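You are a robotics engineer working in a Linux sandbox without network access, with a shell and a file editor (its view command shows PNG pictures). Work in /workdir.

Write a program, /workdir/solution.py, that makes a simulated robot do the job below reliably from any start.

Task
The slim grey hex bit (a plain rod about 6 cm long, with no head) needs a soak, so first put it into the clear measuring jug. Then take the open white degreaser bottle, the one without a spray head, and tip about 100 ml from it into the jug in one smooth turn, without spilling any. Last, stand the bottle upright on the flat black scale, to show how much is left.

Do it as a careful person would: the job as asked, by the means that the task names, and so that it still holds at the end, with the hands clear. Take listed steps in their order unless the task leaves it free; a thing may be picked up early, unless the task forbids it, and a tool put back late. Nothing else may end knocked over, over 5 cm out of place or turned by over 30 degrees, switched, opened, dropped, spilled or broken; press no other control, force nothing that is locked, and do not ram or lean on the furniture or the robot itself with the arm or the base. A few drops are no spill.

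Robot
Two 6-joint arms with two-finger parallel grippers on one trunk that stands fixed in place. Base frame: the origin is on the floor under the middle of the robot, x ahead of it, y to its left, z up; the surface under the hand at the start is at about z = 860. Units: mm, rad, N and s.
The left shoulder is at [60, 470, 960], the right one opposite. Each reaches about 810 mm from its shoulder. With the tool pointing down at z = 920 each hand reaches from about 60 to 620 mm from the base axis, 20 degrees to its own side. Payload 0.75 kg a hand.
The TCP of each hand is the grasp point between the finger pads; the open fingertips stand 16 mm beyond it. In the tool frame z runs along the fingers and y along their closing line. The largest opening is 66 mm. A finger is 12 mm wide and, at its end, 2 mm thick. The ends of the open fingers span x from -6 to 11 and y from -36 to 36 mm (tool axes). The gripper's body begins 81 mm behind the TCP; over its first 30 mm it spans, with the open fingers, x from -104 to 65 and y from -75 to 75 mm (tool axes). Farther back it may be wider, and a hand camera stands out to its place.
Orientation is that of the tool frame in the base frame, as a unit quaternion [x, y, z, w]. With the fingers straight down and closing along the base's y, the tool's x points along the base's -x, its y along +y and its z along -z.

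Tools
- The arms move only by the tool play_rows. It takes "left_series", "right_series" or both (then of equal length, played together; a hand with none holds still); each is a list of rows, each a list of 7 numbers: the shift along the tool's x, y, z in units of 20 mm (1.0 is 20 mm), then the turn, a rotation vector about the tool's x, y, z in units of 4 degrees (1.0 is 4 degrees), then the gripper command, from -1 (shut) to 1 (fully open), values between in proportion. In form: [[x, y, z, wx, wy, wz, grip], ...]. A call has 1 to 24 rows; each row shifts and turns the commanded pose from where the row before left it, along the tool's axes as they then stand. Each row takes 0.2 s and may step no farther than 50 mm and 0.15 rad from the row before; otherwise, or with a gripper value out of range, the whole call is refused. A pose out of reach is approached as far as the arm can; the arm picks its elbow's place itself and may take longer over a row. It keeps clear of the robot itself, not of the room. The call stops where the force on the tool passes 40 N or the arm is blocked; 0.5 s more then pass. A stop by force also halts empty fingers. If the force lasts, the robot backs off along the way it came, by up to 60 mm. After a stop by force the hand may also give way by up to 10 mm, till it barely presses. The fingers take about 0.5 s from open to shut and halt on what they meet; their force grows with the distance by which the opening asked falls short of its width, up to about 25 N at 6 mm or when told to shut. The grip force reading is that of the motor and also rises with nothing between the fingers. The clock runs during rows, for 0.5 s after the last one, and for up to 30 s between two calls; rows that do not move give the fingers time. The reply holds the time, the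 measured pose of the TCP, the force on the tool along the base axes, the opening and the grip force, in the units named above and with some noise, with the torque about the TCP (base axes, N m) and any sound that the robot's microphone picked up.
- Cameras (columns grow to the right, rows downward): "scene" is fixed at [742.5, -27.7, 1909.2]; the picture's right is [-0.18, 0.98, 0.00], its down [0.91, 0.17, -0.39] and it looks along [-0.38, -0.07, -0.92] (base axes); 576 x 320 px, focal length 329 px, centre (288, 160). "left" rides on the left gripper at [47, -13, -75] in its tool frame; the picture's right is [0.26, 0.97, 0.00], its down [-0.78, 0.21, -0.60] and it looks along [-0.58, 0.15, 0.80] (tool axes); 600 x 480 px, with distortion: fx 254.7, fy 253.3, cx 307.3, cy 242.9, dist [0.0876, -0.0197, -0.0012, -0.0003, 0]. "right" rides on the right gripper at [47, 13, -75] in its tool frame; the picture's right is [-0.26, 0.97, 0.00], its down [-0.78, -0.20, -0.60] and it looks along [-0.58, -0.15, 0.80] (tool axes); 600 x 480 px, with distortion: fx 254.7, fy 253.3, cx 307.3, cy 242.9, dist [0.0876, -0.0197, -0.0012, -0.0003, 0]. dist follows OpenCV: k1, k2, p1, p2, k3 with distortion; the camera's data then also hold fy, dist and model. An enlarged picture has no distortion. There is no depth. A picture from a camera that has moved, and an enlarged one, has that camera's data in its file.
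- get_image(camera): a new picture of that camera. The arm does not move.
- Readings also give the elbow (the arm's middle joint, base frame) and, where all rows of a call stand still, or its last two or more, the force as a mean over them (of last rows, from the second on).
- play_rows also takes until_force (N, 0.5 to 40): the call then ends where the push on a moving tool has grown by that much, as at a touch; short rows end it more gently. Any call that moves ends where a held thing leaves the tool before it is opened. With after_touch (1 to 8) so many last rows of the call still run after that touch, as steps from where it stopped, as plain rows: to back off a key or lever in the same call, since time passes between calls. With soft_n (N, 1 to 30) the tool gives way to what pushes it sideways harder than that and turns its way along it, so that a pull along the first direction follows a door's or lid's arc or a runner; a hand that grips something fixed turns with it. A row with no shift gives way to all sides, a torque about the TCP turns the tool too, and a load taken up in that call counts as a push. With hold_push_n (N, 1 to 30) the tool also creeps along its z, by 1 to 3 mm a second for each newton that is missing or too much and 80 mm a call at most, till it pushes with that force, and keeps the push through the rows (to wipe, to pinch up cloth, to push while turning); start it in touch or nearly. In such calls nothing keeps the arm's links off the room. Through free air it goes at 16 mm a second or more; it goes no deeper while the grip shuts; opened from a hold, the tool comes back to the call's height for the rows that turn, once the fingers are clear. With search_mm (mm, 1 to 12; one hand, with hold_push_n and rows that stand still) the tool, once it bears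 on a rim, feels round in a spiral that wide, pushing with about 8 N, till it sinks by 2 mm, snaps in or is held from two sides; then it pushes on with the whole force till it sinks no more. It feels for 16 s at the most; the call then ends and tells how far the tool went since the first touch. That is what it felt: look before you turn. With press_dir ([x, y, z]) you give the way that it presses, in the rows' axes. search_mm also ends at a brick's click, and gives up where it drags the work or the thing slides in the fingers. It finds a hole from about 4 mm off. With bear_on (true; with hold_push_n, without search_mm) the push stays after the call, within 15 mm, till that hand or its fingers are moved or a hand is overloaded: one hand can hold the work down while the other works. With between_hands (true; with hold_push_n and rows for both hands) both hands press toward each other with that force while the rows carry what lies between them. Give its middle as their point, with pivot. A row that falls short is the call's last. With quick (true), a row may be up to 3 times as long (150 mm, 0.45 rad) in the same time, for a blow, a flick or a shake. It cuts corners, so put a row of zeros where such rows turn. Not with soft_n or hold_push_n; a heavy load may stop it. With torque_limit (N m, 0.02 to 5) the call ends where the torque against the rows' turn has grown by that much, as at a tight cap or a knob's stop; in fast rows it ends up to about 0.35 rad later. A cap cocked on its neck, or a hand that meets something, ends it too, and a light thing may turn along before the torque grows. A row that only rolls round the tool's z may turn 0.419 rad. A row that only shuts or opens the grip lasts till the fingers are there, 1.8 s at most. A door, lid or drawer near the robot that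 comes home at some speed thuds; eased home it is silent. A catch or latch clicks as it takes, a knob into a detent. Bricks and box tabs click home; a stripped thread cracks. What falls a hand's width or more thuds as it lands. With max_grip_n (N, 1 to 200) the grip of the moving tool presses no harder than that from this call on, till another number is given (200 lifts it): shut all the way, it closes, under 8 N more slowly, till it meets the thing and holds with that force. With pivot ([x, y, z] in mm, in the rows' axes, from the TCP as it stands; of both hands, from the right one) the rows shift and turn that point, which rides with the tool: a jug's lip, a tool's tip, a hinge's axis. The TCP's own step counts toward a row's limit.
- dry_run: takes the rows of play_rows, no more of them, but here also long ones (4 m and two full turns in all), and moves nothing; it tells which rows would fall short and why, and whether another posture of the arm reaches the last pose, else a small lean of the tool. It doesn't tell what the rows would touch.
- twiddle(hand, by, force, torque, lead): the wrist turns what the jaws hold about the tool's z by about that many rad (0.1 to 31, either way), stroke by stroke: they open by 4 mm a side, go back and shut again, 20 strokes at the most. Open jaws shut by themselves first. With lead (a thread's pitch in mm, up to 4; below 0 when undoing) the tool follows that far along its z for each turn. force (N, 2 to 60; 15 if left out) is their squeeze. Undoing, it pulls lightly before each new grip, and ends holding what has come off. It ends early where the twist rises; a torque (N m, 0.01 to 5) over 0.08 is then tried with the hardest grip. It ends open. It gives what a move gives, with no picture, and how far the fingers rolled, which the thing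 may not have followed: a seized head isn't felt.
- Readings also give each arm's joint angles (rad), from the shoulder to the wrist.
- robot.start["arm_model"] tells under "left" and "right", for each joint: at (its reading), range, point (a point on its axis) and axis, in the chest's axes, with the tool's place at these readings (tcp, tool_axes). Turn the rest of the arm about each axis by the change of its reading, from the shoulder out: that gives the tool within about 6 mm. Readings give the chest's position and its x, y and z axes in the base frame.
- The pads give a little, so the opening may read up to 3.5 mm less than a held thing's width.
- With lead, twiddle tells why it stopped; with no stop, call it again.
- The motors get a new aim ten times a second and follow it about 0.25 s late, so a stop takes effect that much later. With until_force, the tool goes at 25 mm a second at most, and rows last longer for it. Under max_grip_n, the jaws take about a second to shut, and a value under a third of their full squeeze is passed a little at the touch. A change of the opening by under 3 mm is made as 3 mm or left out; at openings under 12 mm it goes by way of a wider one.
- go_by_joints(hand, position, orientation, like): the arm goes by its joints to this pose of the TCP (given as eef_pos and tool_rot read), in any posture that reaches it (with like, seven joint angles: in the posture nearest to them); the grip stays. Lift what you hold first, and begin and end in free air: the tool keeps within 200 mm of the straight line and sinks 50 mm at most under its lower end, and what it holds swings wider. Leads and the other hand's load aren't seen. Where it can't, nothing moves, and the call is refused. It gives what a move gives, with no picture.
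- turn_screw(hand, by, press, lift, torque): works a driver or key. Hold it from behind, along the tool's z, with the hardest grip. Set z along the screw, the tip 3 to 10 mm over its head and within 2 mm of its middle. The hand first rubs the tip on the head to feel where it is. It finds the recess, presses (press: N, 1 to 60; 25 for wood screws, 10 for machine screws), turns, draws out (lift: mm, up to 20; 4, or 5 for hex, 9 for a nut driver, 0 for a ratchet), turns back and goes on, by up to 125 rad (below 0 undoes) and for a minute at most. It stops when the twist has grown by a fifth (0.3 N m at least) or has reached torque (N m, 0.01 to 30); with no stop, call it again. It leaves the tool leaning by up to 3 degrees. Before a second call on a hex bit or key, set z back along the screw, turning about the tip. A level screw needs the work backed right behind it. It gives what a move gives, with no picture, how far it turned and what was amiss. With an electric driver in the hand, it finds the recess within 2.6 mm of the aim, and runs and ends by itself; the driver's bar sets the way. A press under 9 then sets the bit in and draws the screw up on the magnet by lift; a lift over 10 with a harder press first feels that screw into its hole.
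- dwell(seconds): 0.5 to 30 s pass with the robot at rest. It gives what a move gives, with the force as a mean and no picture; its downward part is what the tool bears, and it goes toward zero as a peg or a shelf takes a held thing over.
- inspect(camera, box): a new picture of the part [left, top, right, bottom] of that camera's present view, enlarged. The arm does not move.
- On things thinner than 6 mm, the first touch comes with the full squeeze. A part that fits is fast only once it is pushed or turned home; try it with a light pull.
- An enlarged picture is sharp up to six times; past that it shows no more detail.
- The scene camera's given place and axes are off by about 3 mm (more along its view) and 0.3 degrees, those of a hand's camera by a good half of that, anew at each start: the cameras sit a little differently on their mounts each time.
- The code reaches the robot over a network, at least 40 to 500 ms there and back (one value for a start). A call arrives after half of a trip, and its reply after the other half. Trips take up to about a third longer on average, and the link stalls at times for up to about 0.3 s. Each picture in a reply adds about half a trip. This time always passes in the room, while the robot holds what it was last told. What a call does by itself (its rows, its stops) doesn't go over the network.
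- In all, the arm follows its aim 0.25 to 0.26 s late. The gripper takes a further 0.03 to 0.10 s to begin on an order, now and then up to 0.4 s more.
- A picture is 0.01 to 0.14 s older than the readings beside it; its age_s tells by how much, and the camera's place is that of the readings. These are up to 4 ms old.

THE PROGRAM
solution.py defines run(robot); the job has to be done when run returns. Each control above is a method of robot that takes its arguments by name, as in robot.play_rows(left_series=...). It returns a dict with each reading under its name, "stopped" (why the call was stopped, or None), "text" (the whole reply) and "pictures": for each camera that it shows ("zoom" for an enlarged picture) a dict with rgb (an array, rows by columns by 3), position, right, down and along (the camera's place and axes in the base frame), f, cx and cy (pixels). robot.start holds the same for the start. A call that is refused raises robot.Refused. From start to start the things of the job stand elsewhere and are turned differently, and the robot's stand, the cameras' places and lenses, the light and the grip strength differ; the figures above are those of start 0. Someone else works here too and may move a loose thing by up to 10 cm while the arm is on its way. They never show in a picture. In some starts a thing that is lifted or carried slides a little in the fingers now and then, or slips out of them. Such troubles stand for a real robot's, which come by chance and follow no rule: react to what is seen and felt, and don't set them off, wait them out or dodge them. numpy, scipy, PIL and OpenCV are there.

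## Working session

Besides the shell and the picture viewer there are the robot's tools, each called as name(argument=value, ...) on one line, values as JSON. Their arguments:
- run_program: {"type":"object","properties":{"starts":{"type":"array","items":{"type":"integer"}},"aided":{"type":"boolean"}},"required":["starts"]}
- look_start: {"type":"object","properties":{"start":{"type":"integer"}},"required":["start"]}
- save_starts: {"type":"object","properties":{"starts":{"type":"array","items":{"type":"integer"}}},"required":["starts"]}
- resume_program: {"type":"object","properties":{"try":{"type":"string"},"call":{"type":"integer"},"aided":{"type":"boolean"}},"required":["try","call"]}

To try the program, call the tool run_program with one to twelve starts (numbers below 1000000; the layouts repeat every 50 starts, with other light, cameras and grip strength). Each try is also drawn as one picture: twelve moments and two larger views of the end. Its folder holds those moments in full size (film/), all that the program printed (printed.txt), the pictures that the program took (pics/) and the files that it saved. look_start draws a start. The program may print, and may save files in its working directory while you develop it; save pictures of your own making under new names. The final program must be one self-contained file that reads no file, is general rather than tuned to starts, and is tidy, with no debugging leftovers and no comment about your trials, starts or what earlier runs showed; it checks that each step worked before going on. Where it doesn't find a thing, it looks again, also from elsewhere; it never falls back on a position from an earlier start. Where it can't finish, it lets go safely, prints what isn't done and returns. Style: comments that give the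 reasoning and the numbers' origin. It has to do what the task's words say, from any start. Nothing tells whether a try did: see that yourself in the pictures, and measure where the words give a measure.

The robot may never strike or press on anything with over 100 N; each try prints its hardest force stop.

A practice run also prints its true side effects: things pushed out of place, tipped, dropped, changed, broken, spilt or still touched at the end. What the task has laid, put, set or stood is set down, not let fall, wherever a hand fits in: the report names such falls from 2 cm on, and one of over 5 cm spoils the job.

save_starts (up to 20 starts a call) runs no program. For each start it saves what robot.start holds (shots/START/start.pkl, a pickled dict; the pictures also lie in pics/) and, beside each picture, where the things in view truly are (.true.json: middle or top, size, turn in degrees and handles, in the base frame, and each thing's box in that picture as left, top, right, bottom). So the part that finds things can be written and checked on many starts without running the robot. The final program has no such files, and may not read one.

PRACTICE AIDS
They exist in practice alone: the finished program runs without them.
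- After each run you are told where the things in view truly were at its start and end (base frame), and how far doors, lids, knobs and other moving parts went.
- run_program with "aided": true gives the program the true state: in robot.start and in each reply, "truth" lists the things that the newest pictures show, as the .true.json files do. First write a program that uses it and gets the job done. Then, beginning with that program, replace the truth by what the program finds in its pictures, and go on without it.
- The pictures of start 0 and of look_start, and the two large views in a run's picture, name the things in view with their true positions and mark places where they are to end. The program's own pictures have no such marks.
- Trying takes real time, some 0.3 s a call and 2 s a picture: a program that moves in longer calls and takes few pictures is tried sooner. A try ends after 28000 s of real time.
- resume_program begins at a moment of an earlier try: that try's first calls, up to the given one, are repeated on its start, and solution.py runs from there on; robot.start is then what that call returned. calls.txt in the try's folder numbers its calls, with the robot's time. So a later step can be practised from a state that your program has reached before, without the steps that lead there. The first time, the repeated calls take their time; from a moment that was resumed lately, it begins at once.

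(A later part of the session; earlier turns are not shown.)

```bash
cd /workdir && cat src/d_room.py
```

```text
# ------------------------------------------------------------------------------- keeping clear

CLUTTER = 50.0  # the small parts on the bench are no higher
CAMERA_AT = np.array([47.0, 13.0, -75.0])  # on the right hand, in tool axes; mirrored on the left
CAMERA_LOOKS = np.array([-0.58, -0.15, 0.80])


def box_points(low, high, spacing=14):
    """Points on the faces of a box, close enough that nothing on the bench fits between them."""
    lines = [np.linspace(a, b, 2 + int((b - a) / spacing)) for a, b in zip(low, high)]
    points = np.stack(np.meshgrid(*lines), -1).reshape(-1, 3)
    return points[np.any((points == low) | (points == high), axis=1)]


# Rail, motor, cable bracket and the camera (on either side), in tool axes, measured in pictures.
HAND_BODY = np.concatenate([box_points(*box) for box in (
    ((-20, -75, -96), (29, 75, -71)), ((-40, -20, -130), (8, 20, -96)),
    ((-112, -25, -135), (-65, 25, -92)), ((34, -26, -90), (62, 26, -62)))])
# Slices of a finger: z, lowest and highest x, thickness.
FINGER = np.array([(16, -2, 8, 3), (0, -7, 11, 10), (-14, -12, 14, 17), (-30, -18, 22, 22),
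                   (-42, -24, 27, 27), (-55, -27, 27, 28)], float)
BOTTLE_SKIN = np.concatenate([ring(bottle_radius(z), z, 14)[0] for z in (*range(2, 135, 14), 140, 155, 172, 188)])


def finger_points(gap):
    return np.array([(x, side * (gap / 2 + out), z) for z, low, high, thick in FINGER
                     for x in (low, (low + high) / 2, high) for out in (0, thick) for side in (1, -1)])


def arm_balls(arm, joints, carried):
    """Centres and radii of balls that make up hand and arm; `carried` are more points in tool axes."""
    elbow, wrist, tool = arm_points(arm.shoulder, joints)
    hand = place(tool, np.r_[HAND_BODY, carried])
    root = tool.at - 125 * tool.axes[..., 2]
    links = [np.moveaxis(np.linspace(a, b, n), 0, -2) for a, b, n in ((root, wrist, 5), (wrist, elbow, 12))]
    return np.concatenate([hand, *links], -2), np.r_[np.zeros(hand.shape[-2]), [30] * 5, [36] * 12]


def to_segment(radial, height, start, end):
    """The distance to a straight piece of a round body's wall."""
    dr, dz = end[0] - start[0], end[1] - start[1]
    share = np.clip(((radial - start[0]) * dr + (height - start[1]) * dz) / (dr * dr + dz * dz), 0, 1)
    return np.hypot(radial - start[0] - share * dr, height - start[1] - share * dz)


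def to_box(points, low, high):
    return norm(np.maximum(np.maximum(low - points, points - high), 0))


# An obstacle is a function that gives the distances of points from it.

def jug_obstacle(jug, hollow=False):
    def distance(points):
        local = (points - jug.at) @ jug.axes
        radial, height = norm(local[..., :2]), local[..., 2]
        wall = to_segment(radial, height, (JUG_BASE, 0), (JUG_RIM, JUG_HEIGHT)) - 1
        handle = to_box(local, np.array([JUG_RIM - 4, -JUG_HANDLE_HALF, 25]),
                        np.array([JUG_HANDLE_END, JUG_HANDLE_HALF, 135]))
        if hollow:
            return np.minimum(wall, handle)
        inside = radial < JUG_BASE + (JUG_RIM - JUG_BASE) * height / JUG_HEIGHT
        spout = to_box(local, np.array([-JUG_SPOUT_END, -12, 120]), np.array([-JUG_BASE, 12, JUG_HEIGHT]))
        return np.minimum(np.where(inside, height - JUG_HEIGHT, wall), np.minimum(handle, spout))
    return distance


def bottle_obstacle(bottle):
    corners = [(BOTTLE_RADIUS, 0), (BOTTLE_RADIUS, 132), (FLANGE_RADIUS, 164), (FLANGE_RADIUS, BOTTLE_HEIGHT),
               (0, BOTTLE_HEIGHT)]

    def distance(points):
        radial, height = norm((points - bottle.at)[..., :2]), points[..., 2] - bottle.at[2]
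        wall = np.min([to_segment(radial, height, a, b) for a, b in zip(corners, corners[1:])], 0)
        return np.where(radial < bottle_radius(height), -wall, wall)
    return distance


def balls_obstacle(centres, radii):
    """The other arm, or all that it sweeps; 15 mm more, as the robot shuns its own parts."""
    tree = cKDTree(centres.reshape(-1, 3))
    sizes = np.r_[np.broadcast_to(radii, centres.shape[:-1]).ravel(), 0]

    def distance(points):
        gaps, nearest = tree.query(points, distance_upper_bound=130)
        return gaps - sizes[nearest] - 15
    return distance


def floor_obstacle(height):
    return lambda points: points[..., 2] - BENCH - height


def far_side_obstacle(scale):
    """Tall things stand behind the scale, and the camera's mast stands at the robot's middle."""
    return lambda points: np.minimum(scale.at[0] + 135 - points[..., 0], norm(points[..., :2]) - 90)


def clearance(arm, joints, carried, obstacles):
    """For each posture, the least distance of hand, arm and load from the obstacles."""
    centres, radii = arm_balls(arm, joints, carried)
    return np.min([(obstacle(centres) - radii).min(-1) for obstacle in obstacles], 0)


def joint_path(*stations):
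    """Evenly through the given postures, in steps that move the hand by about a centimetre."""
    return np.concatenate([np.linspace(a, b, 2 + int(norm((b - a) * [50, 50, 35, 20, 20, 10])))
                           for a, b in zip(stations, stations[1:])])


def free_way(arm, start, goal, carried, obstacles):
    """A path between two postures: direct if that is clear, else with the arm raised at either end."""
    ends = clearance(arm, np.array([start, goal]), carried, obstacles)
    raised = lambda joints, by: np.maximum(joints - [0, by, by / 3, 0, 0, 0], np.minimum(joints, JOINT_RANGE[0] + 0.15))
    for first, last in sorted(itertools.product((0, 0.2, 0.45, 0.8), repeat=2), key=sum):
        path = joint_path(start, raised(start, first), raised(goal, last), goal)
        gaps, at = clearance(arm, path, carried, obstacles), arm.tool(path).at
        needed = np.minimum(ends[0] + norm(at - at[0]) / 10, ends[1] + norm(at - at[-1]) / 10) - 2
        if np.all(gaps > np.minimum(needed, 30)):
            return path
    return None


def combinations(**choices):
    """Every combination of the choices, as one array for each."""
    return [grid.ravel() for grid in np.meshgrid(*choices.values(), indexing="ij")]


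def viewpoints(arm, eyes, target, obstacles):
    """Postures with the camera at one of the eyes and the target in the part of the picture that the
    fingers leave free, the best first."""
    mirror = np.array([1, -1 if arm.side == "left" else 1, 1])
    index, swing, pitch, roll = combinations(
        index=np.arange(len(eyes)), swing=np.radians(np.arange(-180, 180, 20)),
        pitch=np.radians([0, 15, 30, 45, 60, 75, 90]), roll=(0, np.pi))
    axes = tool_axes(heading_of(target - arm.shoulder) + swing, pitch, roll)
    sight = np.einsum("ni,nij->nj", unit(target - eyes[index]), axes)
    joints = arm.solve(Pose(eyes[index] - axes @ (CAMERA_AT * mirror), axes))
    off = np.degrees(np.arccos(sight @ unit(CAMERA_LOOKS * mirror + [0.15, 0, 0.1])))
    fit = arm.reaches(joints, 0.12) & (off < 17)
    if not fit.any():
        return []
    gaps = clearance(arm, joints[fit], finger_points(FULL_GAP), obstacles)
    merit = np.minimum(gaps, 25) - off[fit] / 3 - norm(joints[fit] - PARKED)
    return [joints[fit][k] for k in np.argsort(-merit) if gaps[k] > 10]


# ------------------------------------------------------------------------ ways to hold and move

BIT_OPENING = 28.0  # 8 mm to spare on each side of the bit, and narrow enough for the jug
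Grip = namedtuple("Grip", "arm path held")  # the path ends at the thing; held is its pose in tool axes
HELD_GAPS = {"bit": (6, 15), "bottle": (22, 31)}  # their widths, less what the pads give


def relative(pose, frame):
    return Pose((pose.at - frame.at) @ frame.axes, frame.axes.T @ pose.axes)


def tool_for(poses, held):
    """The tool poses that bring a held thing to the given poses."""
    axes = poses.axes @ held.axes.T
    return Pose(poses.at - axes @ held.at, axes)


def bit_points(held):
    return place(held, box_points((-BIT_LENGTH / 2, -6, 0), (BIT_LENGTH / 2, 6, BIT_THICKNESS)))


def bit_grips(arm, bit, obstacles):
    """The best grips across the bit with the fingertips on the bench, as (merit, grip). The tool may
    lean along the bit, for reach and to keep its wide rail away from the jug and the bottle."""
    flip, swing, pitch, roll, cant, along = combinations(
        flip=(0, np.pi), swing=np.radians([0, -12, 12, -24, 24]), pitch=np.radians([90, 75, 62, 48]),
        roll=(0, np.pi), cant=np.radians([0, -12, 12]), along=(-18, 0, 18))
    heading = heading_of(bit.axes[:, 0]) + flip
    axes = turn(level(heading) * cant[:, None]) @ tool_axes(heading + swing, pitch, roll)
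    fingers = finger_points(BIT_OPENING)
    at = bit.at + along[:, None] * level(heading) - axes @ [3, 0, 11]  # the middle of the pads' ends
    at[:, 2] = BENCH - (axes[:, 2] @ fingers.T).min(1)
    backs = np.linspace(70, 0, 8)[:, None]
    paths = arm.solve(Pose(at[:, None] - backs * axes[:, None, :, 2], axes[:, None].repeat(len(backs), 1)))
    under_body = at[:, 2] - BENCH + (axes[:, 2] @ HAND_BODY.T).min(1)
    grips = []
    for k in np.flatnonzero(arm.reaches(paths, 0.1).all(1) & (under_body > 10)):
        gap = clearance(arm, paths[k, ::2][::-1], fingers, obstacles).min()
        gap = min(gap, clearance(arm, paths[k, -1], fingers, obstacles))
        # Leaning, and gripping the near end, lets the bit hang deepest in the jug.
        hang = np.cos(pitch[k]) * (BIT_LENGTH / 2 - along[k])
        merit = min(gap, 25) + min(under_body[k], 25) / 3 + hang / 8 - 20 * abs(swing[k]) - 35 * abs(cant[k])
        if gap > 6 and arm.can_follow(paths[k]):
            lying = Pose(bit.at, about(2, heading[k] + swing[k]))  # the pads turn it into line with them
            grips.append((merit, Grip(arm, paths[k], relative(lying, Pose(at[k], axes[k])))))
    return sorted(grips, key=lambda grip: -grip[0])[:6]


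def way_into_jug(grip, jug, obstacles):
    """A path from over the jug straight down into it, as deep as the hand fits; or None."""
    arm, carried = grip.arm, np.r_[finger_points(20), bit_points(grip.held)]
    swing, pitch, aside, ahead = combinations(swing=np.radians(np.arange(-180, 180, 20)), pitch=np.radians([90, 80, 68]),
                                              aside=(0, -12, 12), ahead=(0, 12))
    radial = heading_of(jug.at - arm.shoulder)
    axes = turn(level(radial + np.pi / 2) * (pitch - np.pi / 2)[:, None]) @ tool_axes(radial + swing, np.pi / 2, 0)
    middle = jug.at + aside[:, None] * axes[..., 0] * [1, 1, 0] + ahead[:, None] * level(radial)
    lowest = (axes[:, 2] @ carried.T).min(1)
    obstacles = obstacles + [jug_obstacle(jug, hollow=True)]
    for depth in (52, 38, 22, 5):
        heights = np.linspace(JUG_HEIGHT + 25 - lowest, JUG_HEIGHT - depth, 14).T[..., None]
        paths = arm.solve(Pose(middle[:, None] + heights * UP, axes[:, None].repeat(14, 1)))
        usable = np.flatnonzero(arm.reaches(paths, 0.1).all(1))
        if len(usable):
            gaps = clearance(arm, paths[usable][:, [4, 7, 10, 13]], carried, obstacles).min(1)
            best = np.argmax(np.minimum(gaps, 16) - 2 * np.abs(swing[usable]))
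            if gaps[best] > 11 and arm.can_follow(paths[usable[best]]):
                return paths[usable[best]]
    return None


# The bottle is 70 mm wide and the jaws open 66, so it is taken by the neck, from the side and with
# the camera on top. The pads go between the ring (172 mm up) and the lip (188 mm), so that they
# lie flat and stay dry. A pose of the held bottle has its x along the tool's heading.
NECK_GRIP_HEIGHT = 179.3
NECK_IN_TOOL = np.array([2.3, 0.0, 7.0])  # the pads' middle, near enough the tips to clear the ring
CARRY_HEIGHT = CLUTTER + 15
# The heading is given as a swing from the line to the shoulder. Its sign cannot change while the
# bottle is held: at no swing a joint would have to pass its stop.
SWINGS = np.radians([25, 18, 35, 48, 62])
Hold = namedtuple("Hold", "arm sign held")


def neck_hold(pitch):
    axes = tool_axes(0.0, pitch, np.pi)
    return relative(Pose(np.zeros(3), np.eye(3)), Pose(NECK_GRIP_HEIGHT * UP - axes @ NECK_IN_TOOL, axes))


def upright(arm, feet, swings):
    return Pose(feet, about(2, heading_of(feet - arm.shoulder) + swings))


def bottle_load(held):
    return np.r_[finger_points(2 * NECK_RADIUS), place(held, BOTTLE_SKIN)]


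def neck_path(arm, foot, swing, held, back=75):
    """The straight way of the open hand to the neck of a bottle that stands there."""
    end = tool_for(upright(arm, foot, swing), held)
    return arm.solve(between(shifted(end, -back * end.axes[:, 2] + 0.15 * back * UP), end))


def standing_paths(hold, foot, obstacles):
    """The swings at which the hand can take the bottle from there or leave it there, with their paths."""
    (arm, sign, held), options = hold, []
    for swing in sign * SWINGS:
        path = neck_path(arm, foot, swing, held)
        lifted = arm.solve(tool_for(upright(arm, foot * [1, 1, 0] + (BENCH + CARRY_HEIGHT) * UP, swing), held))
        if arm.can_follow(path) and arm.reaches(lifted):
            options.append((clearance(arm, path, finger_points(FULL_GAP), obstacles).min(), swing, path))
    return [(swing, path) for gap, swing, path in sorted(options, key=lambda o: -min(o[0], 25)) if gap > 10]


def carry_path(arm, held, start, end, obstacles):
    """A path for the upright bottle between two (foot, swing) states: straight if that is clear,
    else with the least detour, and only as the last resort up over the jug."""
    (a, swing_a), (b, swing_b) = start, end
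    across = np.cross(UP, unit(b - a))
    routes = [[a, a + share * (b - a) + side * across, b]
              for side in (0, 50, -50, 100, -100, 160, -160, 230, -230) for share in (0.5, 0.2, 0.8)]
    high = (BENCH + JUG_HEIGHT + 35) * UP
    routes.append([a, a * [1, 1, 0] + high, b * [1, 1, 0] + high, b])
    for route in routes:
        feet = np.concatenate([np.linspace(p, q, 2 + int(norm(q - p) / 12)) for p, q in zip(route, route[1:])])
        path = arm.solve(tool_for(upright(arm, feet, np.linspace(swing_a, swing_b, len(feet))), held))
        if arm.can_follow(path, 0.05):
            gaps = clearance(arm, path, bottle_load(held), obstacles)
            if gaps.min() > min(18, gaps[0] - 3, gaps[-1] - 3):
                return path
    return None


# Pouring: the bottle starts upright beside the jug and turns about the tool's heading, so that its
# weight bears on the pads' faces and cannot twist it between them.
Pour = namedtuple("Pour", "jug heading side")
STEEPEST = np.radians(108)
# Tilts in degrees, and the mouth's distance from the jug's axis and its height at each. The flank
# keeps 2 cm from the rim. The mouth ends short of the middle, as the stream carries on, and so high
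# that the gripper's rail, then on end, just clears the rim.
POUR_WAY = np.array([(0, 128, BOTTLE_HEIGHT + CARRY_HEIGHT), (30, 78, 252), (45, 42, 249), (56, 18, 243),
                     (70, 15, 230), (90, 15, 220)]).T
# The turn is one call of 24 rows, so that it never halts. It goes by about 8 degrees a row while
# nothing can run out, and eases through the last 10. The way back cuts the stream at once.
TIP_PACE = np.interp(np.arange(24), [0, 2, 9.5, 13, 16, 23], [3, 8, 8, 3.2, 1.3, 0.5])
BACK_PACE = np.interp(np.arange(24), [0, 1, 17, 23], [3, 5, 5, 1])


def pouring(pour, tilts):
    """The bottle's poses at these tilts."""
    tilts = np.asarray(tilts, float)[..., None]
    toward = level(pour.heading + pour.side * np.pi / 2)
    short, height = (np.interp(np.degrees(tilts), POUR_WAY[0], column) for column in POUR_WAY[1:])
    mouth = pour.jug.at - short * toward + height * UP
    axes = turn(np.cross(UP, toward) * tilts) @ about(2, pour.heading)
    return Pose(mouth - BOTTLE_HEIGHT * axes[..., 2], axes)


def pour_start(arm, pour):
    """The (foot, swing) state in which a pour begins and ends."""
    foot = pouring(pour, 0.0).at
    return foot, pour.heading - heading_of(foot - arm.shoulder)


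def pours(hold, jug, obstacles):
    """The pours that can be made with this hold, each with its whole path, the best first."""
    (arm, sign, held), options = hold, []
    for swing, side in itertools.product(sign * np.radians([20, 30, 42, 55, 70]), (1, -1)):
        pour = Pour(jug, heading_of(jug.at - arm.shoulder) + swing, side)
        path = arm.solve(tool_for(pouring(pour, np.linspace(0, STEEPEST, 30)), held))
        if arm.can_follow(path, 0.09) and pour_start(arm, pour)[1] * sign > 0:
            gap = clearance(arm, path, bottle_load(held), obstacles).min()
            if gap > 10:
                options.append((min(gap, 20) - norm(pour_start(arm, pour)[0] - arm.pose.at) / 40, pour, path))
    return [option[1:] for option in sorted(options, key=lambda option: -option[0])]
```

```bash
cd /workdir && cat src/e_job.py
```

```text
# -------------------------------------------------------------------------------------- the job

FINDERS = {"bit": find_bit, "jug": find_jug, "scale": find_scale, "bottle": find_bottle}
WORK_AREA = (180, -520), (800, 480)  # where a hand could take or leave a thing
WANTED = 100.0  # ml
# The bottle is turned so far that this much more would run out in the end: the flow then has
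# slowed to some ml a second when the jug has its share, and a degree of error does not stop it.
SURPLUS = 50.0
ATTEMPTS = 7


def area_round(pose, half):
    return pose.at[:2] - half, pose.at[:2] + half


def over(foot):
    """The place of the bottle's foot when it is carried above that spot."""
    return np.r_[foot[:2], BENCH + CARRY_HEIGHT]


def free_of_fingers(view, arm):
    """1 where the fingers do not cover a hand camera's picture."""
    free, fingers = np.ones(view.rgb.shape[:2], np.float32), finger_points(arm.gap)
    for side in (1, -1):
        pixels = view.project(place(arm.pose, fingers[(fingers[:, 1] * side > 0) & (fingers[:, 2] > -45)]))
        cv2.fillConvexPoly(free, cv2.convexHull(np.clip(pixels, -9000, 9000).astype(np.int32)), 0)
    return free


class Job:
    def __init__(self, robot):
        self.robot = robot
        self.arms = [Arm(robot, "left"), Arm(robot, "right")]
        self.scene = View(robot.start["pictures"]["scene"])
        self.map = None
        self.things = {}  # where each thing last stood
        self.holding = None  # the name of the thing that a hand holds now
        self.grip = None  # and the grip on it
        self.swing = 0.0  # of the hand that holds the bottle
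        self.bit_is_in = False
        self.fill = None  # ml in the bottle before the pour
        self.poured = None  # ml in the jug after it
        self.bottle_is_weighed = False

    def work(self):
        """Does whatever is still to do, from a fresh look at the bench."""
        self.survey()
        if not self.bit_is_in:
            self.put_bit_in_jug()
        if self.poured is None:
            self.pour()
        self.stand_bottle_on_scale()

    def undone(self):
        steps = {"the bit is not in the jug": self.bit_is_in,
                 "the degreaser is not poured": self.poured is not None,
                 f"the jug holds {self.poured or 0:.0f} ml": self.poured is None or abs(self.poured - WANTED) < 20,
                 "the bottle is not on the scale": self.bottle_is_weighed}
        return [words for words, done in steps.items() if not done]

    # ---- looking

    def zoom(self, camera, box):
        return self.robot.inspect(camera=camera, box=box)["pictures"]["zoom"]

    def scene_zoom(self, point, radius):
        return View(self.zoom("scene", self.scene.box_round(point, radius)))

    def hand_zoom(self, arm, view, point, radius):
        return arm.view(self.zoom(arm.side, view.box_round(point, radius)))

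    def look(self, arm):
        """A picture from a hand, which also corrects where the hand is believed to be."""
        picture = self.robot.get_image(camera=arm.side)["pictures"][arm.side]
        view = arm.view(picture)
        found = self.map.locate(view, 0.5 if arm.located else 1.0)
        NOTE("look", arm.side, *((found[0], np.degrees(turn_of(found[1]))) if found else ("NOT LOCATED",)))
        if found is not None:
            shift, rotation = found
            pose = arm.pose
            arm.correct(Pose(view.at + shift + rotation @ (pose.at - view.at), rotation @ pose.axes))
            arm.located = True
        return arm.view(picture)

    def overview(self):
        """The work area through the scene camera's zoom, with the arms out of the way."""
        for arm in self.arms:
            self.park(arm)
        whole = View(self.robot.get_image(camera="scene")["pictures"]["scene"])
        wanted, size = whole.project(Sheet(*WORK_AREA, 30).points()), whole.size // 3 + [10, 6]
        corners = itertools.product(*(np.linspace(0, end, 3).astype(int) for end in whole.size - size))
        return stitch(whole, [View(self.zoom("scene", [*map(int, corner), *map(int, corner + size)]))
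                              for corner in corners
                              if np.all((wanted > corner) & (wanted < corner + size), -1).sum() > 5])

    def survey(self):
        """Maps the bench and finds the things; the hands look for what the scene camera misses."""
        overview = self.overview()
        self.map = BenchMap(overview)
        needless = {"bit"} if self.bit_is_in or self.holding == "bit" else set()
        missing = self.find_all(overview, [name for name in FINDERS if name not in needless])
        for heading, arm in itertools.product((0.75, 1.15, 0.4), self.arms):
            if missing:
                missing = self.find_all(self.look_from_above(arm, heading), missing)
                self.park(arm)
        if missing:
            raise Trouble("could not find the " + " or the ".join(missing))
        self.bit_is_in = self.bit_is_in or not needless and self.is_in_jug(self.things["bit"])

    def find(self, name, view, area):
        """The thing's pose, or None. The bottle may stand on the scale as well as on the bench."""
        if name == "bottle" and "scale" in self.things:
            scale = self.things["scale"]
            bottle = find_bottle(view, area_round(scale, 130), SCALE_TOP)
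            if bottle is not None and np.all(np.abs(relative(bottle, scale).at[:2]) < SCALE_HALF):
                return bottle
        return FINDERS[name](view, area)

    def find_all(self, view, names):
        """Notes the named things that the view shows, and returns the other names."""
        missing = []
        for name in names:
            pose = self.find(name, view, WORK_AREA)
            if pose is None:
                missing.append(name)
            else:
                self.things[name] = pose
        return missing

    def is_in_jug(self, bit):
        return bit is not None and norm(bit.at - self.things["jug"].at) < JUG_BASE

    def look_from_above(self, arm, heading):
        """A look at the bench from above everything on it, turned inward by the heading."""
        self.travel(arm, np.array([-np.sign(arm.shoulder[1]) * heading, 0.0, 1.15, 0.0, 1.75, 0.0]))
        return self.look(arm)

    def calibrate(self, arm):
        """Before a hand goes near anything: where it truly is, and where its fingers are in its picture."""
        for heading in (0.8, 1.1, 0.55):
            if arm.located:
                return
            view = self.look_from_above(arm, heading)
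            fits = [fit_edges(view, lambda eye: finger_outline(arm.gap), shifted(arm.pose, arm.pose.axes @ [x, y, 0]),
                              (2, 2, 2, 0, 0, 0), reach=2) for x, y in itertools.product((0, -2, 2), repeat=2)]
            fingers, share = max(fits, key=lambda fit: fit[1])
            NOTE("mount", (fingers.at - arm.pose.at) @ fingers.axes, share)
            if share > 0.6:
                arm.mount = arm.mount - (fingers.at - arm.pose.at) @ fingers.axes
                arm.correct(fingers)
        if not arm.located:
            raise Trouble(f"the {arm.side} hand's camera does not recognise the bench")

    def still_there(self, name, view):
        """Whether the view shows the thing; it is trouble if it shows it in a new place."""
        known = self.things[name]
        CHECK(name, view, known)
        if name != "bit" and shows_in_place(view, known, {"jug": jug_outline, "bottle": bottle_outline}[name]):
            return True
        seen = self.find(name, view, area_round(known, 170))
        if seen is None:
            return False
        turned = abs(turn_of(seen.axes @ known.axes.T)[2])
        turned = {"bottle": 0, "jug": turned}.get(name, min(turned, np.pi - turned))
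        if norm((seen.at - known.at)[:2]) > 10 or turned > 0.25:
            self.things[name] = seen
            raise Trouble(f"the {name} is no longer where it was")
        return True

    def seen_from_above(self, name):
        return self.still_there(name, self.scene_zoom(self.things[name].at + 70 * UP, 200))

    def check_tall_things(self, but=None):
        for name in ("jug", "bottle"):
            if name not in (but, self.holding):
                self.seen_from_above(name)

    def confirm(self, name, hand_view):
        """Just before a hand closes in on a thing: it has to be seen, and its tall neighbours unmoved."""
        self.check_tall_things(but=name)
        if not (self.still_there(name, hand_view) or self.seen_from_above(name)):
            raise Trouble(f"the {name} is not to be seen")

    # ---- moving

    def other(self, arm):
        return self.arms[1 - self.arms.index(arm)]

    def obstacles(self, arm, but=()):
        """All that an arm has to avoid, leaving out the named things and the one in hand."""
        other = self.other(arm)
        found = [balls_obstacle(*arm_balls(other, other.joints, finger_points(FULL_GAP)))]
        for name, shape in (("jug", jug_obstacle), ("bottle", bottle_obstacle), ("scale", far_side_obstacle)):
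            if name in self.things and name not in but and name != self.holding:
                found.append(shape(self.things[name]))
        if self.holding == "bottle" and self.grip.arm is other:
            found.append(balls_obstacle(place(other.pose, bottle_load(self.grip.held)), 5))
        return found

    def travel(self, arm, goal):
        """A free move. A hand that has not yet been located stays over all that can stand here."""
        arm.back_out()
        carried = finger_points(arm.gap)
        if self.holding == "bit" and self.grip.arm is arm:
            carried = np.r_[carried, bit_points(self.grip.held)]
        floor = floor_obstacle(CLUTTER - 20 if arm.located else BOTTLE_HEIGHT)
        path = free_way(arm, arm.joints, goal, carried, self.obstacles(arm) + [floor])
        if path is None:
            raise Trouble(f"the {arm.side} arm finds no free way")
        arm.follow(path, 30)

    def park(self, arm):
        if np.abs(PARKED - arm.joints).max() > 0.15:
            self.travel(arm, PARKED)

    def recover(self):
        """After trouble: finds out what is still held, stands the bottle down and frees the hands."""
        if self.holding:
            self.grip.arm.grip(0)
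            if not HELD_GAPS[self.holding][0] < self.grip.arm.gap < HELD_GAPS[self.holding][1]:
                self.holding = None
        if self.holding == "bottle":
            self.park(self.other(self.grip.arm))
            self.stand_bottle_at(self.free_spot([self.hold()], self.held_pose().at)[1])
        for arm in self.arms:
            if self.holding and self.grip.arm is arm:
                arm.back_out()
            else:
                arm.grip(min(arm.gap + 12, FULL_GAP))
                arm.back_out()
                arm.grip(FULL_GAP)

    def let_go(self):
        """The end of a job that could not be finished: nothing stays in the hands."""
        self.recover()
        if self.holding == "bit":
            arm = self.grip.arm
            self.travel(arm, self.grip.path[0])
            arm.way_out = arm.pose
            arm.line_to(arm.tool(self.grip.path[-1]), step=8)
            self.holding = None
            self.recover()
        for arm in self.arms:
            self.park(arm)

    def check_held(self):
        low, high = HELD_GAPS[self.holding]
        if not low < self.grip.arm.gap < high:
            lost, self.holding = self.holding, None
            raise Trouble(f"the {lost} is not in the fingers")

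    # ---- the bit

    def put_bit_in_jug(self):
        if self.holding is None:
            self.take_bit()
        arm, jug = self.grip.arm, self.things["jug"]
        path = way_into_jug(self.grip, jug, self.obstacles(arm, but=["jug"]))
        if path is None:
            raise Trouble("the hand does not reach into the jug")
        self.travel(arm, path[0])
        self.confirm("jug", self.look(arm))
        arm.way_out = arm.tool(path[0])
        arm.line_to(arm.way_out, within=3)
        self.check_held()
        arm.line_to(arm.tool(path[-1]), step=10)
        self.check_held()
        arm.grip(22)
        self.holding = None
        arm.back_out()
        arm.grip(FULL_GAP)
        close = self.hand_zoom(arm, self.look(arm), jug.at, 70)
        self.park(arm)
        # Against the jug's wall the bit is hard to make out; then it must at least lie nowhere else.
        if not self.is_in_jug(find_bit(close, area_round(jug, 75), least=0.45)):
            stray = find_bit(self.overview(), WORK_AREA)
            if stray is not None and not self.is_in_jug(stray):
                raise Trouble("the bit has missed the jug")
        self.bit_is_in = True

    def take_bit(self):
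        options = [option for arm in self.arms for option in bit_grips(arm, self.things["bit"], self.obstacles(arm))]
        for _, grip in sorted(options, key=lambda option: -option[0]):
            if way_into_jug(grip, self.things["jug"], self.obstacles(grip.arm, but=["jug"])) is not None:
                break
        else:
            raise Trouble("no hand can bring the bit to the jug")
        arm = grip.arm
        above, down = arm.tool(grip.path[0]), arm.tool(grip.path[-1])
        NOTE("bit grip", arm.side, _, down.axes[:, 2], down.axes[:, 0])
        self.calibrate(arm)
        self.travel(arm, grip.path[0])
        self.confirm("bit", self.look(arm))
        arm.grip(BIT_OPENING)
        arm.way_out = above
        arm.line_to(above, within=3)
        arm.line_to(shifted(down, 12 * UP), step=12, within=1.5)
        # The joints are soft: aiming 2 mm into the bench just rests the fingertips on it.
        arm.line_to(shifted(down, -2 * UP), step=4, pressing=True)
        arm.grip(0)
        NOTE("bit gap", arm.gap, arm.pose.at - down.at, arm.reading("force"))
        self.grip, self.holding = grip, "bit"
        arm.line_to(shifted(down, 12 * UP))
        arm.back_out()
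        self.check_held()

    # ---- handling the bottle

    def holds(self):
        """Every way to hold the bottle; a level tool is best, as it keeps the pads flat on the neck."""
        return [Hold(arm, sign, neck_hold(pitch)) for pitch in (0.0, 0.2) for arm in self.arms for sign in (1, -1)]

    def hold(self):
        return Hold(self.grip.arm, np.sign(self.swing), self.grip.held)

    def ways_to_neck(self, hold, foot):
        return standing_paths(hold, foot, self.obstacles(hold.arm, but=["bottle"]))

    def free_spot(self, givers, near, takers=None):
        """The nearest spot of bare bench on which one of the givers can stand the bottle, and from
        which one of the takers can have it, as (giver, spot)."""
        sheet, bare = self.map.sheet, self.map.wood.copy()
        for name, radius in (("bit", 45), ("bottle", 50)):  # they have left their places
            if name in self.things:
                bare |= norm(sheet.xy - self.things[name].at[:2]) < radius
        room = cv2.distanceTransform(bare.astype(np.uint8), cv2.DIST_L2, 5) * sheet.step
        points = sheet.points()
        usable = (room > BOTTLE_RADIUS + 6) & (jug_obstacle(self.things["jug"])(points + 100 * UP) > BOTTLE_RADIUS + 25)
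        merit = np.where(usable, 2 * np.minimum(room, 65) - norm(points - near), -np.inf)
        for cell in sheet.peaks(merit, 40, 30):
            for giver in givers:
                if usable[cell] and self.ways_to_neck(giver, points[cell]):
                    if takers is None or any(self.ways_to_neck(taker, points[cell]) for taker in takers):
                        return giver, points[cell]
        raise Trouble("there is no free spot to stand the bottle on")

    def fetch_bottle(self, suitable):
        """Gets the bottle into the first of these holds that can take it. If none can, another
        hold first brings it to where one of them does."""
        middle = np.mean([self.things[name].at for name in ("jug", "bottle")], 0)
        if self.holding is None and not any(self.ways_to_neck(hold, self.things["bottle"].at) for hold in suitable):
            givers = [hold for hold in self.holds() if self.ways_to_neck(hold, self.things["bottle"].at)]
            giver, spot = self.free_spot(givers, middle, suitable)
            self.take_bottle([giver])
            self.stand_bottle_at(spot)
        elif self.holding == "bottle":
            self.stand_bottle_at(self.free_spot([self.hold()], middle, suitable)[1])
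        self.take_bottle(suitable)

    def measure_bottle(self, arm, view, guess):
        """The bottle's pose, tilt included, as a hand's camera sees it, and the close picture."""
        close = self.hand_zoom(arm, view, guess.at + 150 * guess.axes[:, 2], 55)
        bottle, share = guess, 0.0
        for picture, reach in ((view, 6), (close, 2.5)):
            bottle, share = fit_edges(picture, bottle_outline, bottle, (5, 5, 5, 0.05, 0.05, 0), reach,
                                      hinge=FLANGE_HEIGHT, free=free_of_fingers(picture, arm))
        NOTE("bottle fit", bottle.at + 179 * bottle.axes[:, 2] - guess.at - 179 * guess.axes[:, 2], np.degrees(bottle.axes[:2, 2]), share)
        if share < 0.6:
            raise Trouble(f"the bottle is not where the {arm.side} hand expects it")
        return bottle

    def take_bottle(self, holds):
        foot = self.things["bottle"].at
        hold, ways = next(((hold, ways) for hold in holds if (ways := self.ways_to_neck(hold, foot))), (None, None))
        if hold is None:
            raise Trouble("no hand reaches the bottle's neck")
        arm, (swing, path) = hold.arm, ways[0]
        NOTE("take bottle", arm.side, np.degrees(swing), hold.held.axes[2])
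        self.park(self.other(arm))
        self.calibrate(arm)
        self.travel(arm, path[0])
        self.confirm("bottle", self.look(arm))
        arm.way_out = arm.tool(path[0])
        bottle = upright(arm, foot, swing)
        # Each look from nearer corrects the last; the pads have only 1.5 mm to spare up and down.
        for back, within in ((45, 3), (20, 1.5), (0, 1.0)):
            end = tool_for(bottle, hold.held)
            arm.line_to(shifted(end, -back * end.axes[:, 2]), step=10, within=within)
            arm.ease()
            seen = self.measure_bottle(arm, self.look(arm), bottle)
            bottle = shifted(bottle, seen.at - bottle.at + NECK_GRIP_HEIGHT * (seen.axes[:, 2] - UP))
        for _ in range(3):
            miss = tool_for(bottle, hold.held).at - arm.pose.at
            NOTE("neck miss", miss)
            if abs(miss[2]) < 0.9 and norm(miss) < 2.2:
                break
            arm.line_to(tool_for(bottle, hold.held), within=0.8)
            arm.ease()
        arm.grip(2 * NECK_RADIUS + 12)  # shutting in two steps lets the pads meet the neck slowly
        arm.grip(0)
        NOTE("neck gap", arm.gap, arm.reading("grasp_force"))
        self.grip, self.holding, self.swing = Grip(arm, path, hold.held), "bottle", swing
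        self.check_held()
        arm.way_out = None
        self.move_bottle(bottle.at + 14 * UP, within=5)
        self.check_bottle_held()
        self.move_bottle(over(bottle.at))

    def held_pose(self):
        tool = self.grip.arm.pose
        return Pose(tool.at + tool.axes @ self.grip.held.at, tool.axes @ self.grip.held.axes)

    def move_bottle(self, foot, **options):
        arm = self.grip.arm
        arm.line_to(tool_for(upright(arm, foot, self.swing), self.grip.held), **{"step": 10, **options})

    def check_bottle_held(self):
        """Sees how the bottle hangs in the fingers now."""
        self.check_held()
        arm = self.grip.arm
        view = self.look(arm)
        self.grip = self.grip._replace(held=relative(self.measure_bottle(arm, view, self.held_pose()), arm.pose))
        NOTE("held", relative(arm.pose, self.held_pose()).at, self.held_pose().at, arm.gap)
        TRUTH(self, "held")

    def carry(self, foot, swing):
        arm = self.grip.arm
        self.check_tall_things()
        path = carry_path(arm, self.grip.held, (self.held_pose().at, self.swing), (foot, swing), self.obstacles(arm))
        if path is None:
            raise Trouble("there is no way to carry the bottle")
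        arm.follow(path, 14)
        self.swing = swing
        self.check_bottle_held()

    def stand_bottle_at(self, foot):
        """Carries the bottle there, stands it down and draws the hand back."""
        arm, ways = self.grip.arm, self.ways_to_neck(self.hold(), foot)
        if not ways:
            raise Trouble("the hand cannot stand the bottle there")
        if self.held_pose().at[2] < BENCH + CARRY_HEIGHT - 15:
            self.move_bottle(over(self.held_pose().at))
        self.carry(over(foot), ways[0][0])
        if foot[2] > BENCH:
            self.check_scale_under_hand()
        self.move_bottle(foot + 16 * UP, within=2.5)
        # The soft joints turn a few mm too low into a light push. The foot is down when it stays behind.
        for depth in (6, 11, 16):
            self.move_bottle(foot - depth * UP, step=4, pressing=True)
            NOTE("down", depth, self.held_pose().at - foot, arm.reading("force"))
            if self.held_pose().at[2] > foot[2] - depth + 3.5:
                break
        TRUTH(self, "down")
        arm.ease()
        arm.grip(2 * NECK_RADIUS + 8)
        self.things["bottle"], self.holding = Pose(foot, np.eye(3)), None
        arm.way_out = shifted(arm.pose, -75 * arm.pose.axes[:, 2] + 15 * UP)
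        arm.grip(FULL_GAP)
        arm.back_out()

    # ---- the pour

    def measure_fill(self):
        """Looks in through the mouth. The steeper look shows the wall up to 105 mm, the flatter one above."""
        bottle = self.things["bottle"]
        mouth = bottle.at + BOTTLE_HEIGHT * UP
        for arm, (aside, height) in itertools.product(sorted(self.arms, key=lambda arm: norm(arm.shoulder - mouth)),
                                                      ((40, 125), (52, 105))):
            eyes = mouth + aside * level(np.arange(6) * np.pi / 3) + height * UP
            for joints in viewpoints(arm, eyes, mouth, self.obstacles(arm))[:1]:
                self.park(self.other(arm))
                self.travel(arm, joints)
                view = self.look(arm)
                self.confirm("bottle", view)
                seen = self.measure_bottle(arm, view, bottle)
                fill = read_fill(self.hand_zoom(arm, view, mouth, 20), seen)
                DUMP("fill", self, seen)
                if fill is not None:
                    return fill
        raise Trouble("the degreaser's level is not to be seen in the bottle")

    def watch_posts(self, pour, path):
        """Where the other hand can watch the jug's foot from, clear of all that the pour sweeps."""
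        arm, watcher, jug = self.grip.arm, self.other(self.grip.arm), self.things["jug"]
        heading, distance, height = combinations(heading=np.radians(np.arange(0, 360, 15)),
                                                 distance=(190, 240, 290), height=(100, 135))
        eyes = jug.at + distance[:, None] * level(heading) + height[:, None] * UP
        unhidden = level(heading) @ unit(pouring(pour, 0.0).at - jug.at) < 0.5
        unhidden &= level(heading) @ jug.axes[:, 0] < 0.85  # not through the handle
        swept = balls_obstacle(*arm_balls(arm, path[::2], bottle_load(self.grip.held)))
        return viewpoints(watcher, eyes[unhidden], jug.at + 40 * UP,
                          self.obstacles(watcher) + [lambda points: swept(points) - 15, floor_obstacle(CLUTTER)])

    def pour(self):
        jug = self.things["jug"]
        for arm in sorted(self.arms, key=lambda arm: -norm(arm.shoulder - self.things["bottle"].at)):
            self.park(self.other(arm))
            self.calibrate(arm)
        self.fill = self.fill or self.measure_fill()
        for arm in self.arms:
            self.park(arm)
        suitable = [hold for hold in self.holds() if pours(hold, jug, self.obstacles(hold.arm, but=["bottle"]))]
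        self.fetch_bottle(sorted(suitable, key=lambda hold: not self.ways_to_neck(hold, self.pan())))
        arm, watcher = self.grip.arm, self.other(self.grip.arm)
        for pour, path in pours(self.hold(), jug, self.obstacles(arm)):
            if self.watch_posts(pour, path):
                break
        else:
            raise Trouble("there is no room to pour and watch")
        NOTE("pour", arm.side, np.degrees(pour.heading), pour.side, self.fill)
        self.carry(*pour_start(arm, pour))
        for joints in self.watch_posts(pour, path)[:1]:
            self.travel(watcher, joints)
        watcher.ease()
        view = self.look(watcher)
        jug, share = fit_edges(view, jug_outline, jug, (3, 3, 3, 0.01, 0.01, 0.02), hinge=70, free=free_of_fingers(view, watcher))
        NOTE("watch", view.at - jug.at, jug.at - pour.jug.at, share)
        box = view.box_round(jug.at + 15 * UP, 62)
        gauge = Gauge(watcher.view(self.zoom(watcher.side, box)), jug)
        DUMP("empty", self, jug, view)
        self.check_bottle_held()
        self.move_bottle(pour_start(arm, pour)[0], within=3)
        if not self.seen_from_above("jug") and share < 0.4:
            raise Trouble("the jug is not to be seen")
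        self.tip(pour, lambda: gauge.read(watcher.view(self.zoom(watcher.side, box))))
        self.park(watcher)

    def turn_bottle(self, pour, tilts):
        arm = self.grip.arm
        arm.step_through(arm.solve(tool_for(pouring(pour, tilts), self.grip.held)))
        NOTE("tilt", np.degrees(tilts[-1]), np.degrees(np.arccos(self.held_pose().axes[2, 2])),
             place(self.held_pose(), BOTTLE_HEIGHT * UP[None])[0] - place(pouring(pour, tilts[-1]), BOTTLE_HEIGHT * UP[None])[0])

    def tip(self, pour, read_jug):
        """One turn of the bottle up to the tilt that its fill calls for, and back when the jug has its share."""
        tilt = tilt_keeping(max(self.fill - WANTED - SURPLUS, 10))
        try:
            self.turn_bottle(pour, tilt * np.cumsum(TIP_PACE) / TIP_PACE.sum())
            volumes = [read_jug()]
            DUMP("pour", self)
            TRUTH(self, "tipped")
            while len(volumes) < 25:
                time.sleep(0.5)
                volumes.append(read_jug())
                DUMP("pour", self)
                gain, now = np.polyfit(np.arange(-len(volumes[-4:]), 0) + 1, volumes[-4:], 1)
                NOTE("volume", volumes[-1], now, gain)
                if now + 1.3 * gain > WANTED:
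                    break
        finally:
            self.turn_bottle(pour, np.arccos(self.held_pose().axes[2, 2]) * (1 - np.cumsum(BACK_PACE) / BACK_PACE.sum()))
            self.poured = read_jug()
            DUMP("pour", self)
            NOTE("poured", self.poured)

    # ---- the scale

    def pan(self):
        scale = self.things["scale"]
        return scale.at + PAN_AHEAD * scale.axes[:, 0] * np.sign(scale.axes[0, 0]) + SCALE_TOP * UP

    def check_scale_under_hand(self):
        """Hand and bottle hide part of the scale, but had it been moved, wood would show in its place."""
        scale = self.things["scale"]
        view, sheet = self.scene_zoom(scale.at, 200), Sheet(*area_round(scale, 190), 1)
        rgb, valid = sheet.lay(view, view.rgb, SCALE_TOP)
        inside = np.all(np.abs((sheet.points() - scale.at) @ scale.axes)[..., :2] < SCALE_HALF - 5, -1)
        bared = (wood_mask(rgb, valid, wood_tone(view)) & inside).sum()
        NOTE("scale bared", bared)
        if bared > 600:  # mm2: a shift of about a centimetre
            raise Trouble("the scale is no longer where it was")

    def stands_on_pan(self, bottle):
        return bottle is not None and norm(bottle.at - self.pan()) < 35  # then all of its foot is on it

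    def stand_bottle_on_scale(self):
        if self.holding == "bottle" or not self.stands_on_pan(self.things["bottle"]):
            if self.holding is None or not self.ways_to_neck(self.hold(), self.pan()):
                self.fetch_bottle([hold for hold in self.holds() if self.ways_to_neck(hold, self.pan())])
            self.stand_bottle_at(self.pan())
            self.park(self.grip.arm)
        view = self.scene_zoom(self.pan() + 70 * UP, 200)
        if not self.stands_on_pan(find_bottle(view, area_round(self.things["scale"], 130), SCALE_TOP)):
            raise Trouble("the bottle is not to be seen on the scale")
        self.bottle_is_weighed = True
```

```bash
cd /workdir && cat src/f_run.py dev/dbg.py dev/x2.py dev/new.py dev/g.py dev/g3.py dev/g4.py dev/lg.sh dev/t.py
```

```text
def run(robot):
    job = Job(robot)
    for attempt in range(ATTEMPTS):
        try:
            if attempt:
                job.recover()
            job.work()
            break
        except (Trouble, robot.Refused) as trouble:
            print(f"Attempt {attempt + 1}: {trouble}")
            NOTE("TROUBLE", str(trouble))
    else:
        try:
            job.let_go()
        except (Trouble, robot.Refused) as trouble:
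            print(f"While letting go: {trouble}")
    print("Not done: " + "; ".join(job.undone()) if job.undone() else f"Done, with {job.poured:.0f} ml in the jug.")
    FINISH(job)


import pickle
np.set_printoptions(precision=2,suppress=True,linewidth=200)
LOG=open('log.txt','w')
def NOTE(*a): print(*[np.round(x,2) if not isinstance(x,str) else x for x in a],file=LOG,flush=True)
def LEAD(arm,heading,short): NOTE('   lead',arm.side,'t',arm.reply['t'],heading.astype(int),(short*1000).round(),(arm.lead*1000).round().ravel())
LAST={}
_zoom=Job.zoom
def _z(self,camera,box):
    r=self.robot.inspect(camera=camera,box=box); LAST['r']=r; LAST['cam']=camera; return r['pictures']['zoom']
Job.zoom=_z
def TRUTH(job,tag):
    for t in LAST['r'].get('truth',[]):
        if t['name']=='degreaser bottle': NOTE('   truth',tag,str({k:v for k,v in t.items() if k not in('name','box','size','handles')}),job.held_pose().at+94*job.held_pose().axes[:,2])
DUMPS=[]
def DUMP(tag,job,*more):
    arm=[a for a in job.arms if a.side==LAST['cam']][0]
    DUMPS.append((tag,dict(arm.view(LAST['r']['pictures']['zoom']).__dict__),[tuple(m) if isinstance(m,Pose) else dict(m.__dict__) for m in more]))
def FINISH(job):
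    pickle.dump(DUMPS,open('dumps.pkl','wb'))
    if 'scale' in job.things:
        s=job.things['scale']; v=job.scene_zoom(s.at-85*s.axes[:,0]*np.sign(s.axes[0,0]),45); cv2.imwrite('display.png',v.rgb[...,::-1])
def CHECK(name,view,known): DUMPS.append(('check '+name,dict(view.__dict__),[tuple(known)]))
_pour=Job.pour
def pour_weighing(self):
    if not getattr(self,'w0',False):
        for arm in sorted(self.arms, key=lambda arm: -norm(arm.shoulder - self.things["bottle"].at)):
            self.park(self.other(arm)); self.calibrate(arm)
        self.fill = self.fill or self.measure_fill()
        for arm in self.arms: self.park(arm)
        self.stand_bottle_on_scale(); self.w0=True; self.bottle_is_weighed=False
        s=self.things['scale']; v=self.scene_zoom(s.at-85*s.axes[:,0]*np.sign(s.axes[0,0]),45); cv2.imwrite('display0.png',v.rgb[...,::-1])
        self.survey()
    _pour(self)
Job.pour=pour_weighing
import sys,pickle,glob,json; sys.path.insert(0,'/workdir/dev')
for f in sorted(glob.glob('/workdir/src/[a-e]_*.py')): exec(compile(open(f).read(),f,'exec'))
from PIL import Image
from mont import mont; from plot import plot
np.set_printoptions(precision=2,suppress=True,linewidth=170)
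def load(f):
    d=json.load(open(f+'.json')); d['rgb']=np.array(Image.open(f+'.png').convert('RGB')); return d
def tr(T,name): return [t for t in T if t['name']==name][0]
def draw(view,pose,outline,k=1,col=(255,0,0),im=None):
    im=cv2.resize(view.rgb,None,fx=k,fy=k,interpolation=cv2.INTER_CUBIC) if im is None else im
    for u in view.project(place(pose,outline((view.at-pose.at)@pose.axes)[0])):
        if np.abs(u).max()<5000: cv2.circle(im,tuple(np.round(((u+.5)*k-.5)*8).astype(int)),8,col,-1,8,3)
    return im
def NOTE(*a): print('   ',*[np.round(x,2) if not isinstance(x,str) else x for x in a])
def LEAD(*a): pass
def TRUTH(*a): pass
def DUMP(*a): pass
def FINISH(*a): pass
def mk(d):
    v=View.__new__(View); v.__dict__.update(d); return v
def CHECK(*a): pass
exec(open('/workdir/dev/new.py').read())
ims=[]
for d in sys.argv[1:]:
    D=pickle.load(open(f'runs/{d}/dumps.pkl','rb'))
    P=[x for x in D if x[0]=='pour']; E=[x for x in D if x[0]=='empty'][-1]
    ims+=[mk(E[2][1]).rgb]+[mk(x[1]).rgb for x in (P[0],P[len(P)//2],P[-2],P[-1])]+[cv2.resize(np.array(Image.open(f'runs/{d}/display.png')),(600,333))]
mont(ims,6,scale=0.45)
exec(open('/workdir/dev/new.py').read())
def pour_times(d):
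    L=[l.split() for l in open(f'runs/{d}/calls.txt')]; n=len([x for x in pickle.load(open(f'runs/{d}/dumps.pkl','rb')) if x[0]=='pour'])
    for i in range(len(L)-n-2,0,-1):
        if L[i][3]=='play_rows' and float(L[i][1])-float(L[i-1][1])>5.2 and all(l[3]=='inspect' for l in L[i+1:i+n]) and L[i+n][3]=='play_rows' and float(L[i+n][1])-float(L[i+n-1][1])>5.2:
            return np.array([float(l[1]) for l in L[i+1:i+n+1]])-float(L[i][1])
if __name__=='__main__':
  for d in sys.argv[1:]: print(d,pour_times(d))
exec(open('/workdir/dev/new.py').read())
ims=[]
for d in sys.argv[1:]:
    D=pickle.load(open(f'runs/{d}/dumps.pkl','rb'))
    P=[mk(x[1]) for x in D if x[0]=='pour']; E=[x for x in D if x[0]=='empty'][-1]
    e=mk(E[1]); jug=Pose(*E[2][0]); v=P[-1]
    hs=np.arange(28,-4,-0.1); bore=47+0.072*np.maximum(hs,0)
    h0=heading_of(jug.at-e.at)
    ang=h0+np.r_[np.linspace(-1,1,260),np.pi+np.linspace(-1,1,260)]
    a=sample(v.rgb,v.project(jug.at+level(ang)*bore[:,None,None]+hs[:,None,None]*UP)).copy()
    a=np.clip((a.astype(float)-a.mean())*1.8+128,0,255).astype(np.uint8)
    for h in range(0,28,4): a[int((28-h)*10),::8]=(255,0,0)
    ims+=[a]
    print(d,(e.at-jug.at).round(),jug.at)
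ims.append(cv2.resize(np.array(Image.open('runs/016_start2/display.png')),(520,290)))
mont(ims,3,scale=1)
#!/bin/bash
# lg.sh run [before] : log round the troubles
grep -v "lead\|^line" /workdir/runs/$1/log.txt | grep -B${2:-6} -m${3:-2} TROUBLE | cut -c1-170
exec(open('dev/new.py').read())
class R: pass
for s in range(20):
    r=R(); r.start=pickle.load(open(f'shots/{s}/start.pkl','rb')); T=sum((json.load(open(f'shots/{s}/pics/000_{c}.true.json'))['things'] for c in('scene','left','right')),[])
    bit=standing(*tr(T,'long hex bit')['centre'][:2]); jug=standing(*tr(T,'jug')['top'][:2],np.radians(tr(T,'jug')['yaw'])); bot=standing(*tr(T,'degreaser bottle')['centre'][:2]); pan=np.array(tr(T,'kitchen scale pan')['top']); scale=standing(pan[0]-18,pan[1])
    t0=time.time(); out=f'{s:2d} '
    for side in('left','right'):
        a=Arm(r,side); base=[far_side_obstacle(scale)]
        G=sorted(bit_grips(a,bit,base+[jug_obstacle(jug),bottle_obstacle(bot)]),key=lambda g:-g[0]); out+=f'| {side[0]} n{len(G):3d} '
        if G:
            m,g=G[0]; P=a.tool(g.path[-1]); w=way_into_jug(a,np.r_[finger_points(22),bit_points(g.held)],jug,base+[bottle_obstacle(bot)])
            out+='m%2.0f p%2.0f %s d%s '%(m,np.degrees(np.arcsin(-P.axes[2,2])),'top' if P.axes[2,0]>0 else 'bel',None if w is None else int(1005-a.tool(w[-1]).at[2]))
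        for pitch in (0,.2):
          held=neck_hold(pitch)
          for sign in(1,-1):
            ob=base+[jug_obstacle(jug)]
            out+='%d%d%d '%(len(standing_paths(a,bot.at,sign,held,ob)),len(pours(a,sign,held,jug,ob)),len(standing_paths(a,pan,sign,held,ob)))
    print(out,'%.1fs'%(time.time()-t0))
```

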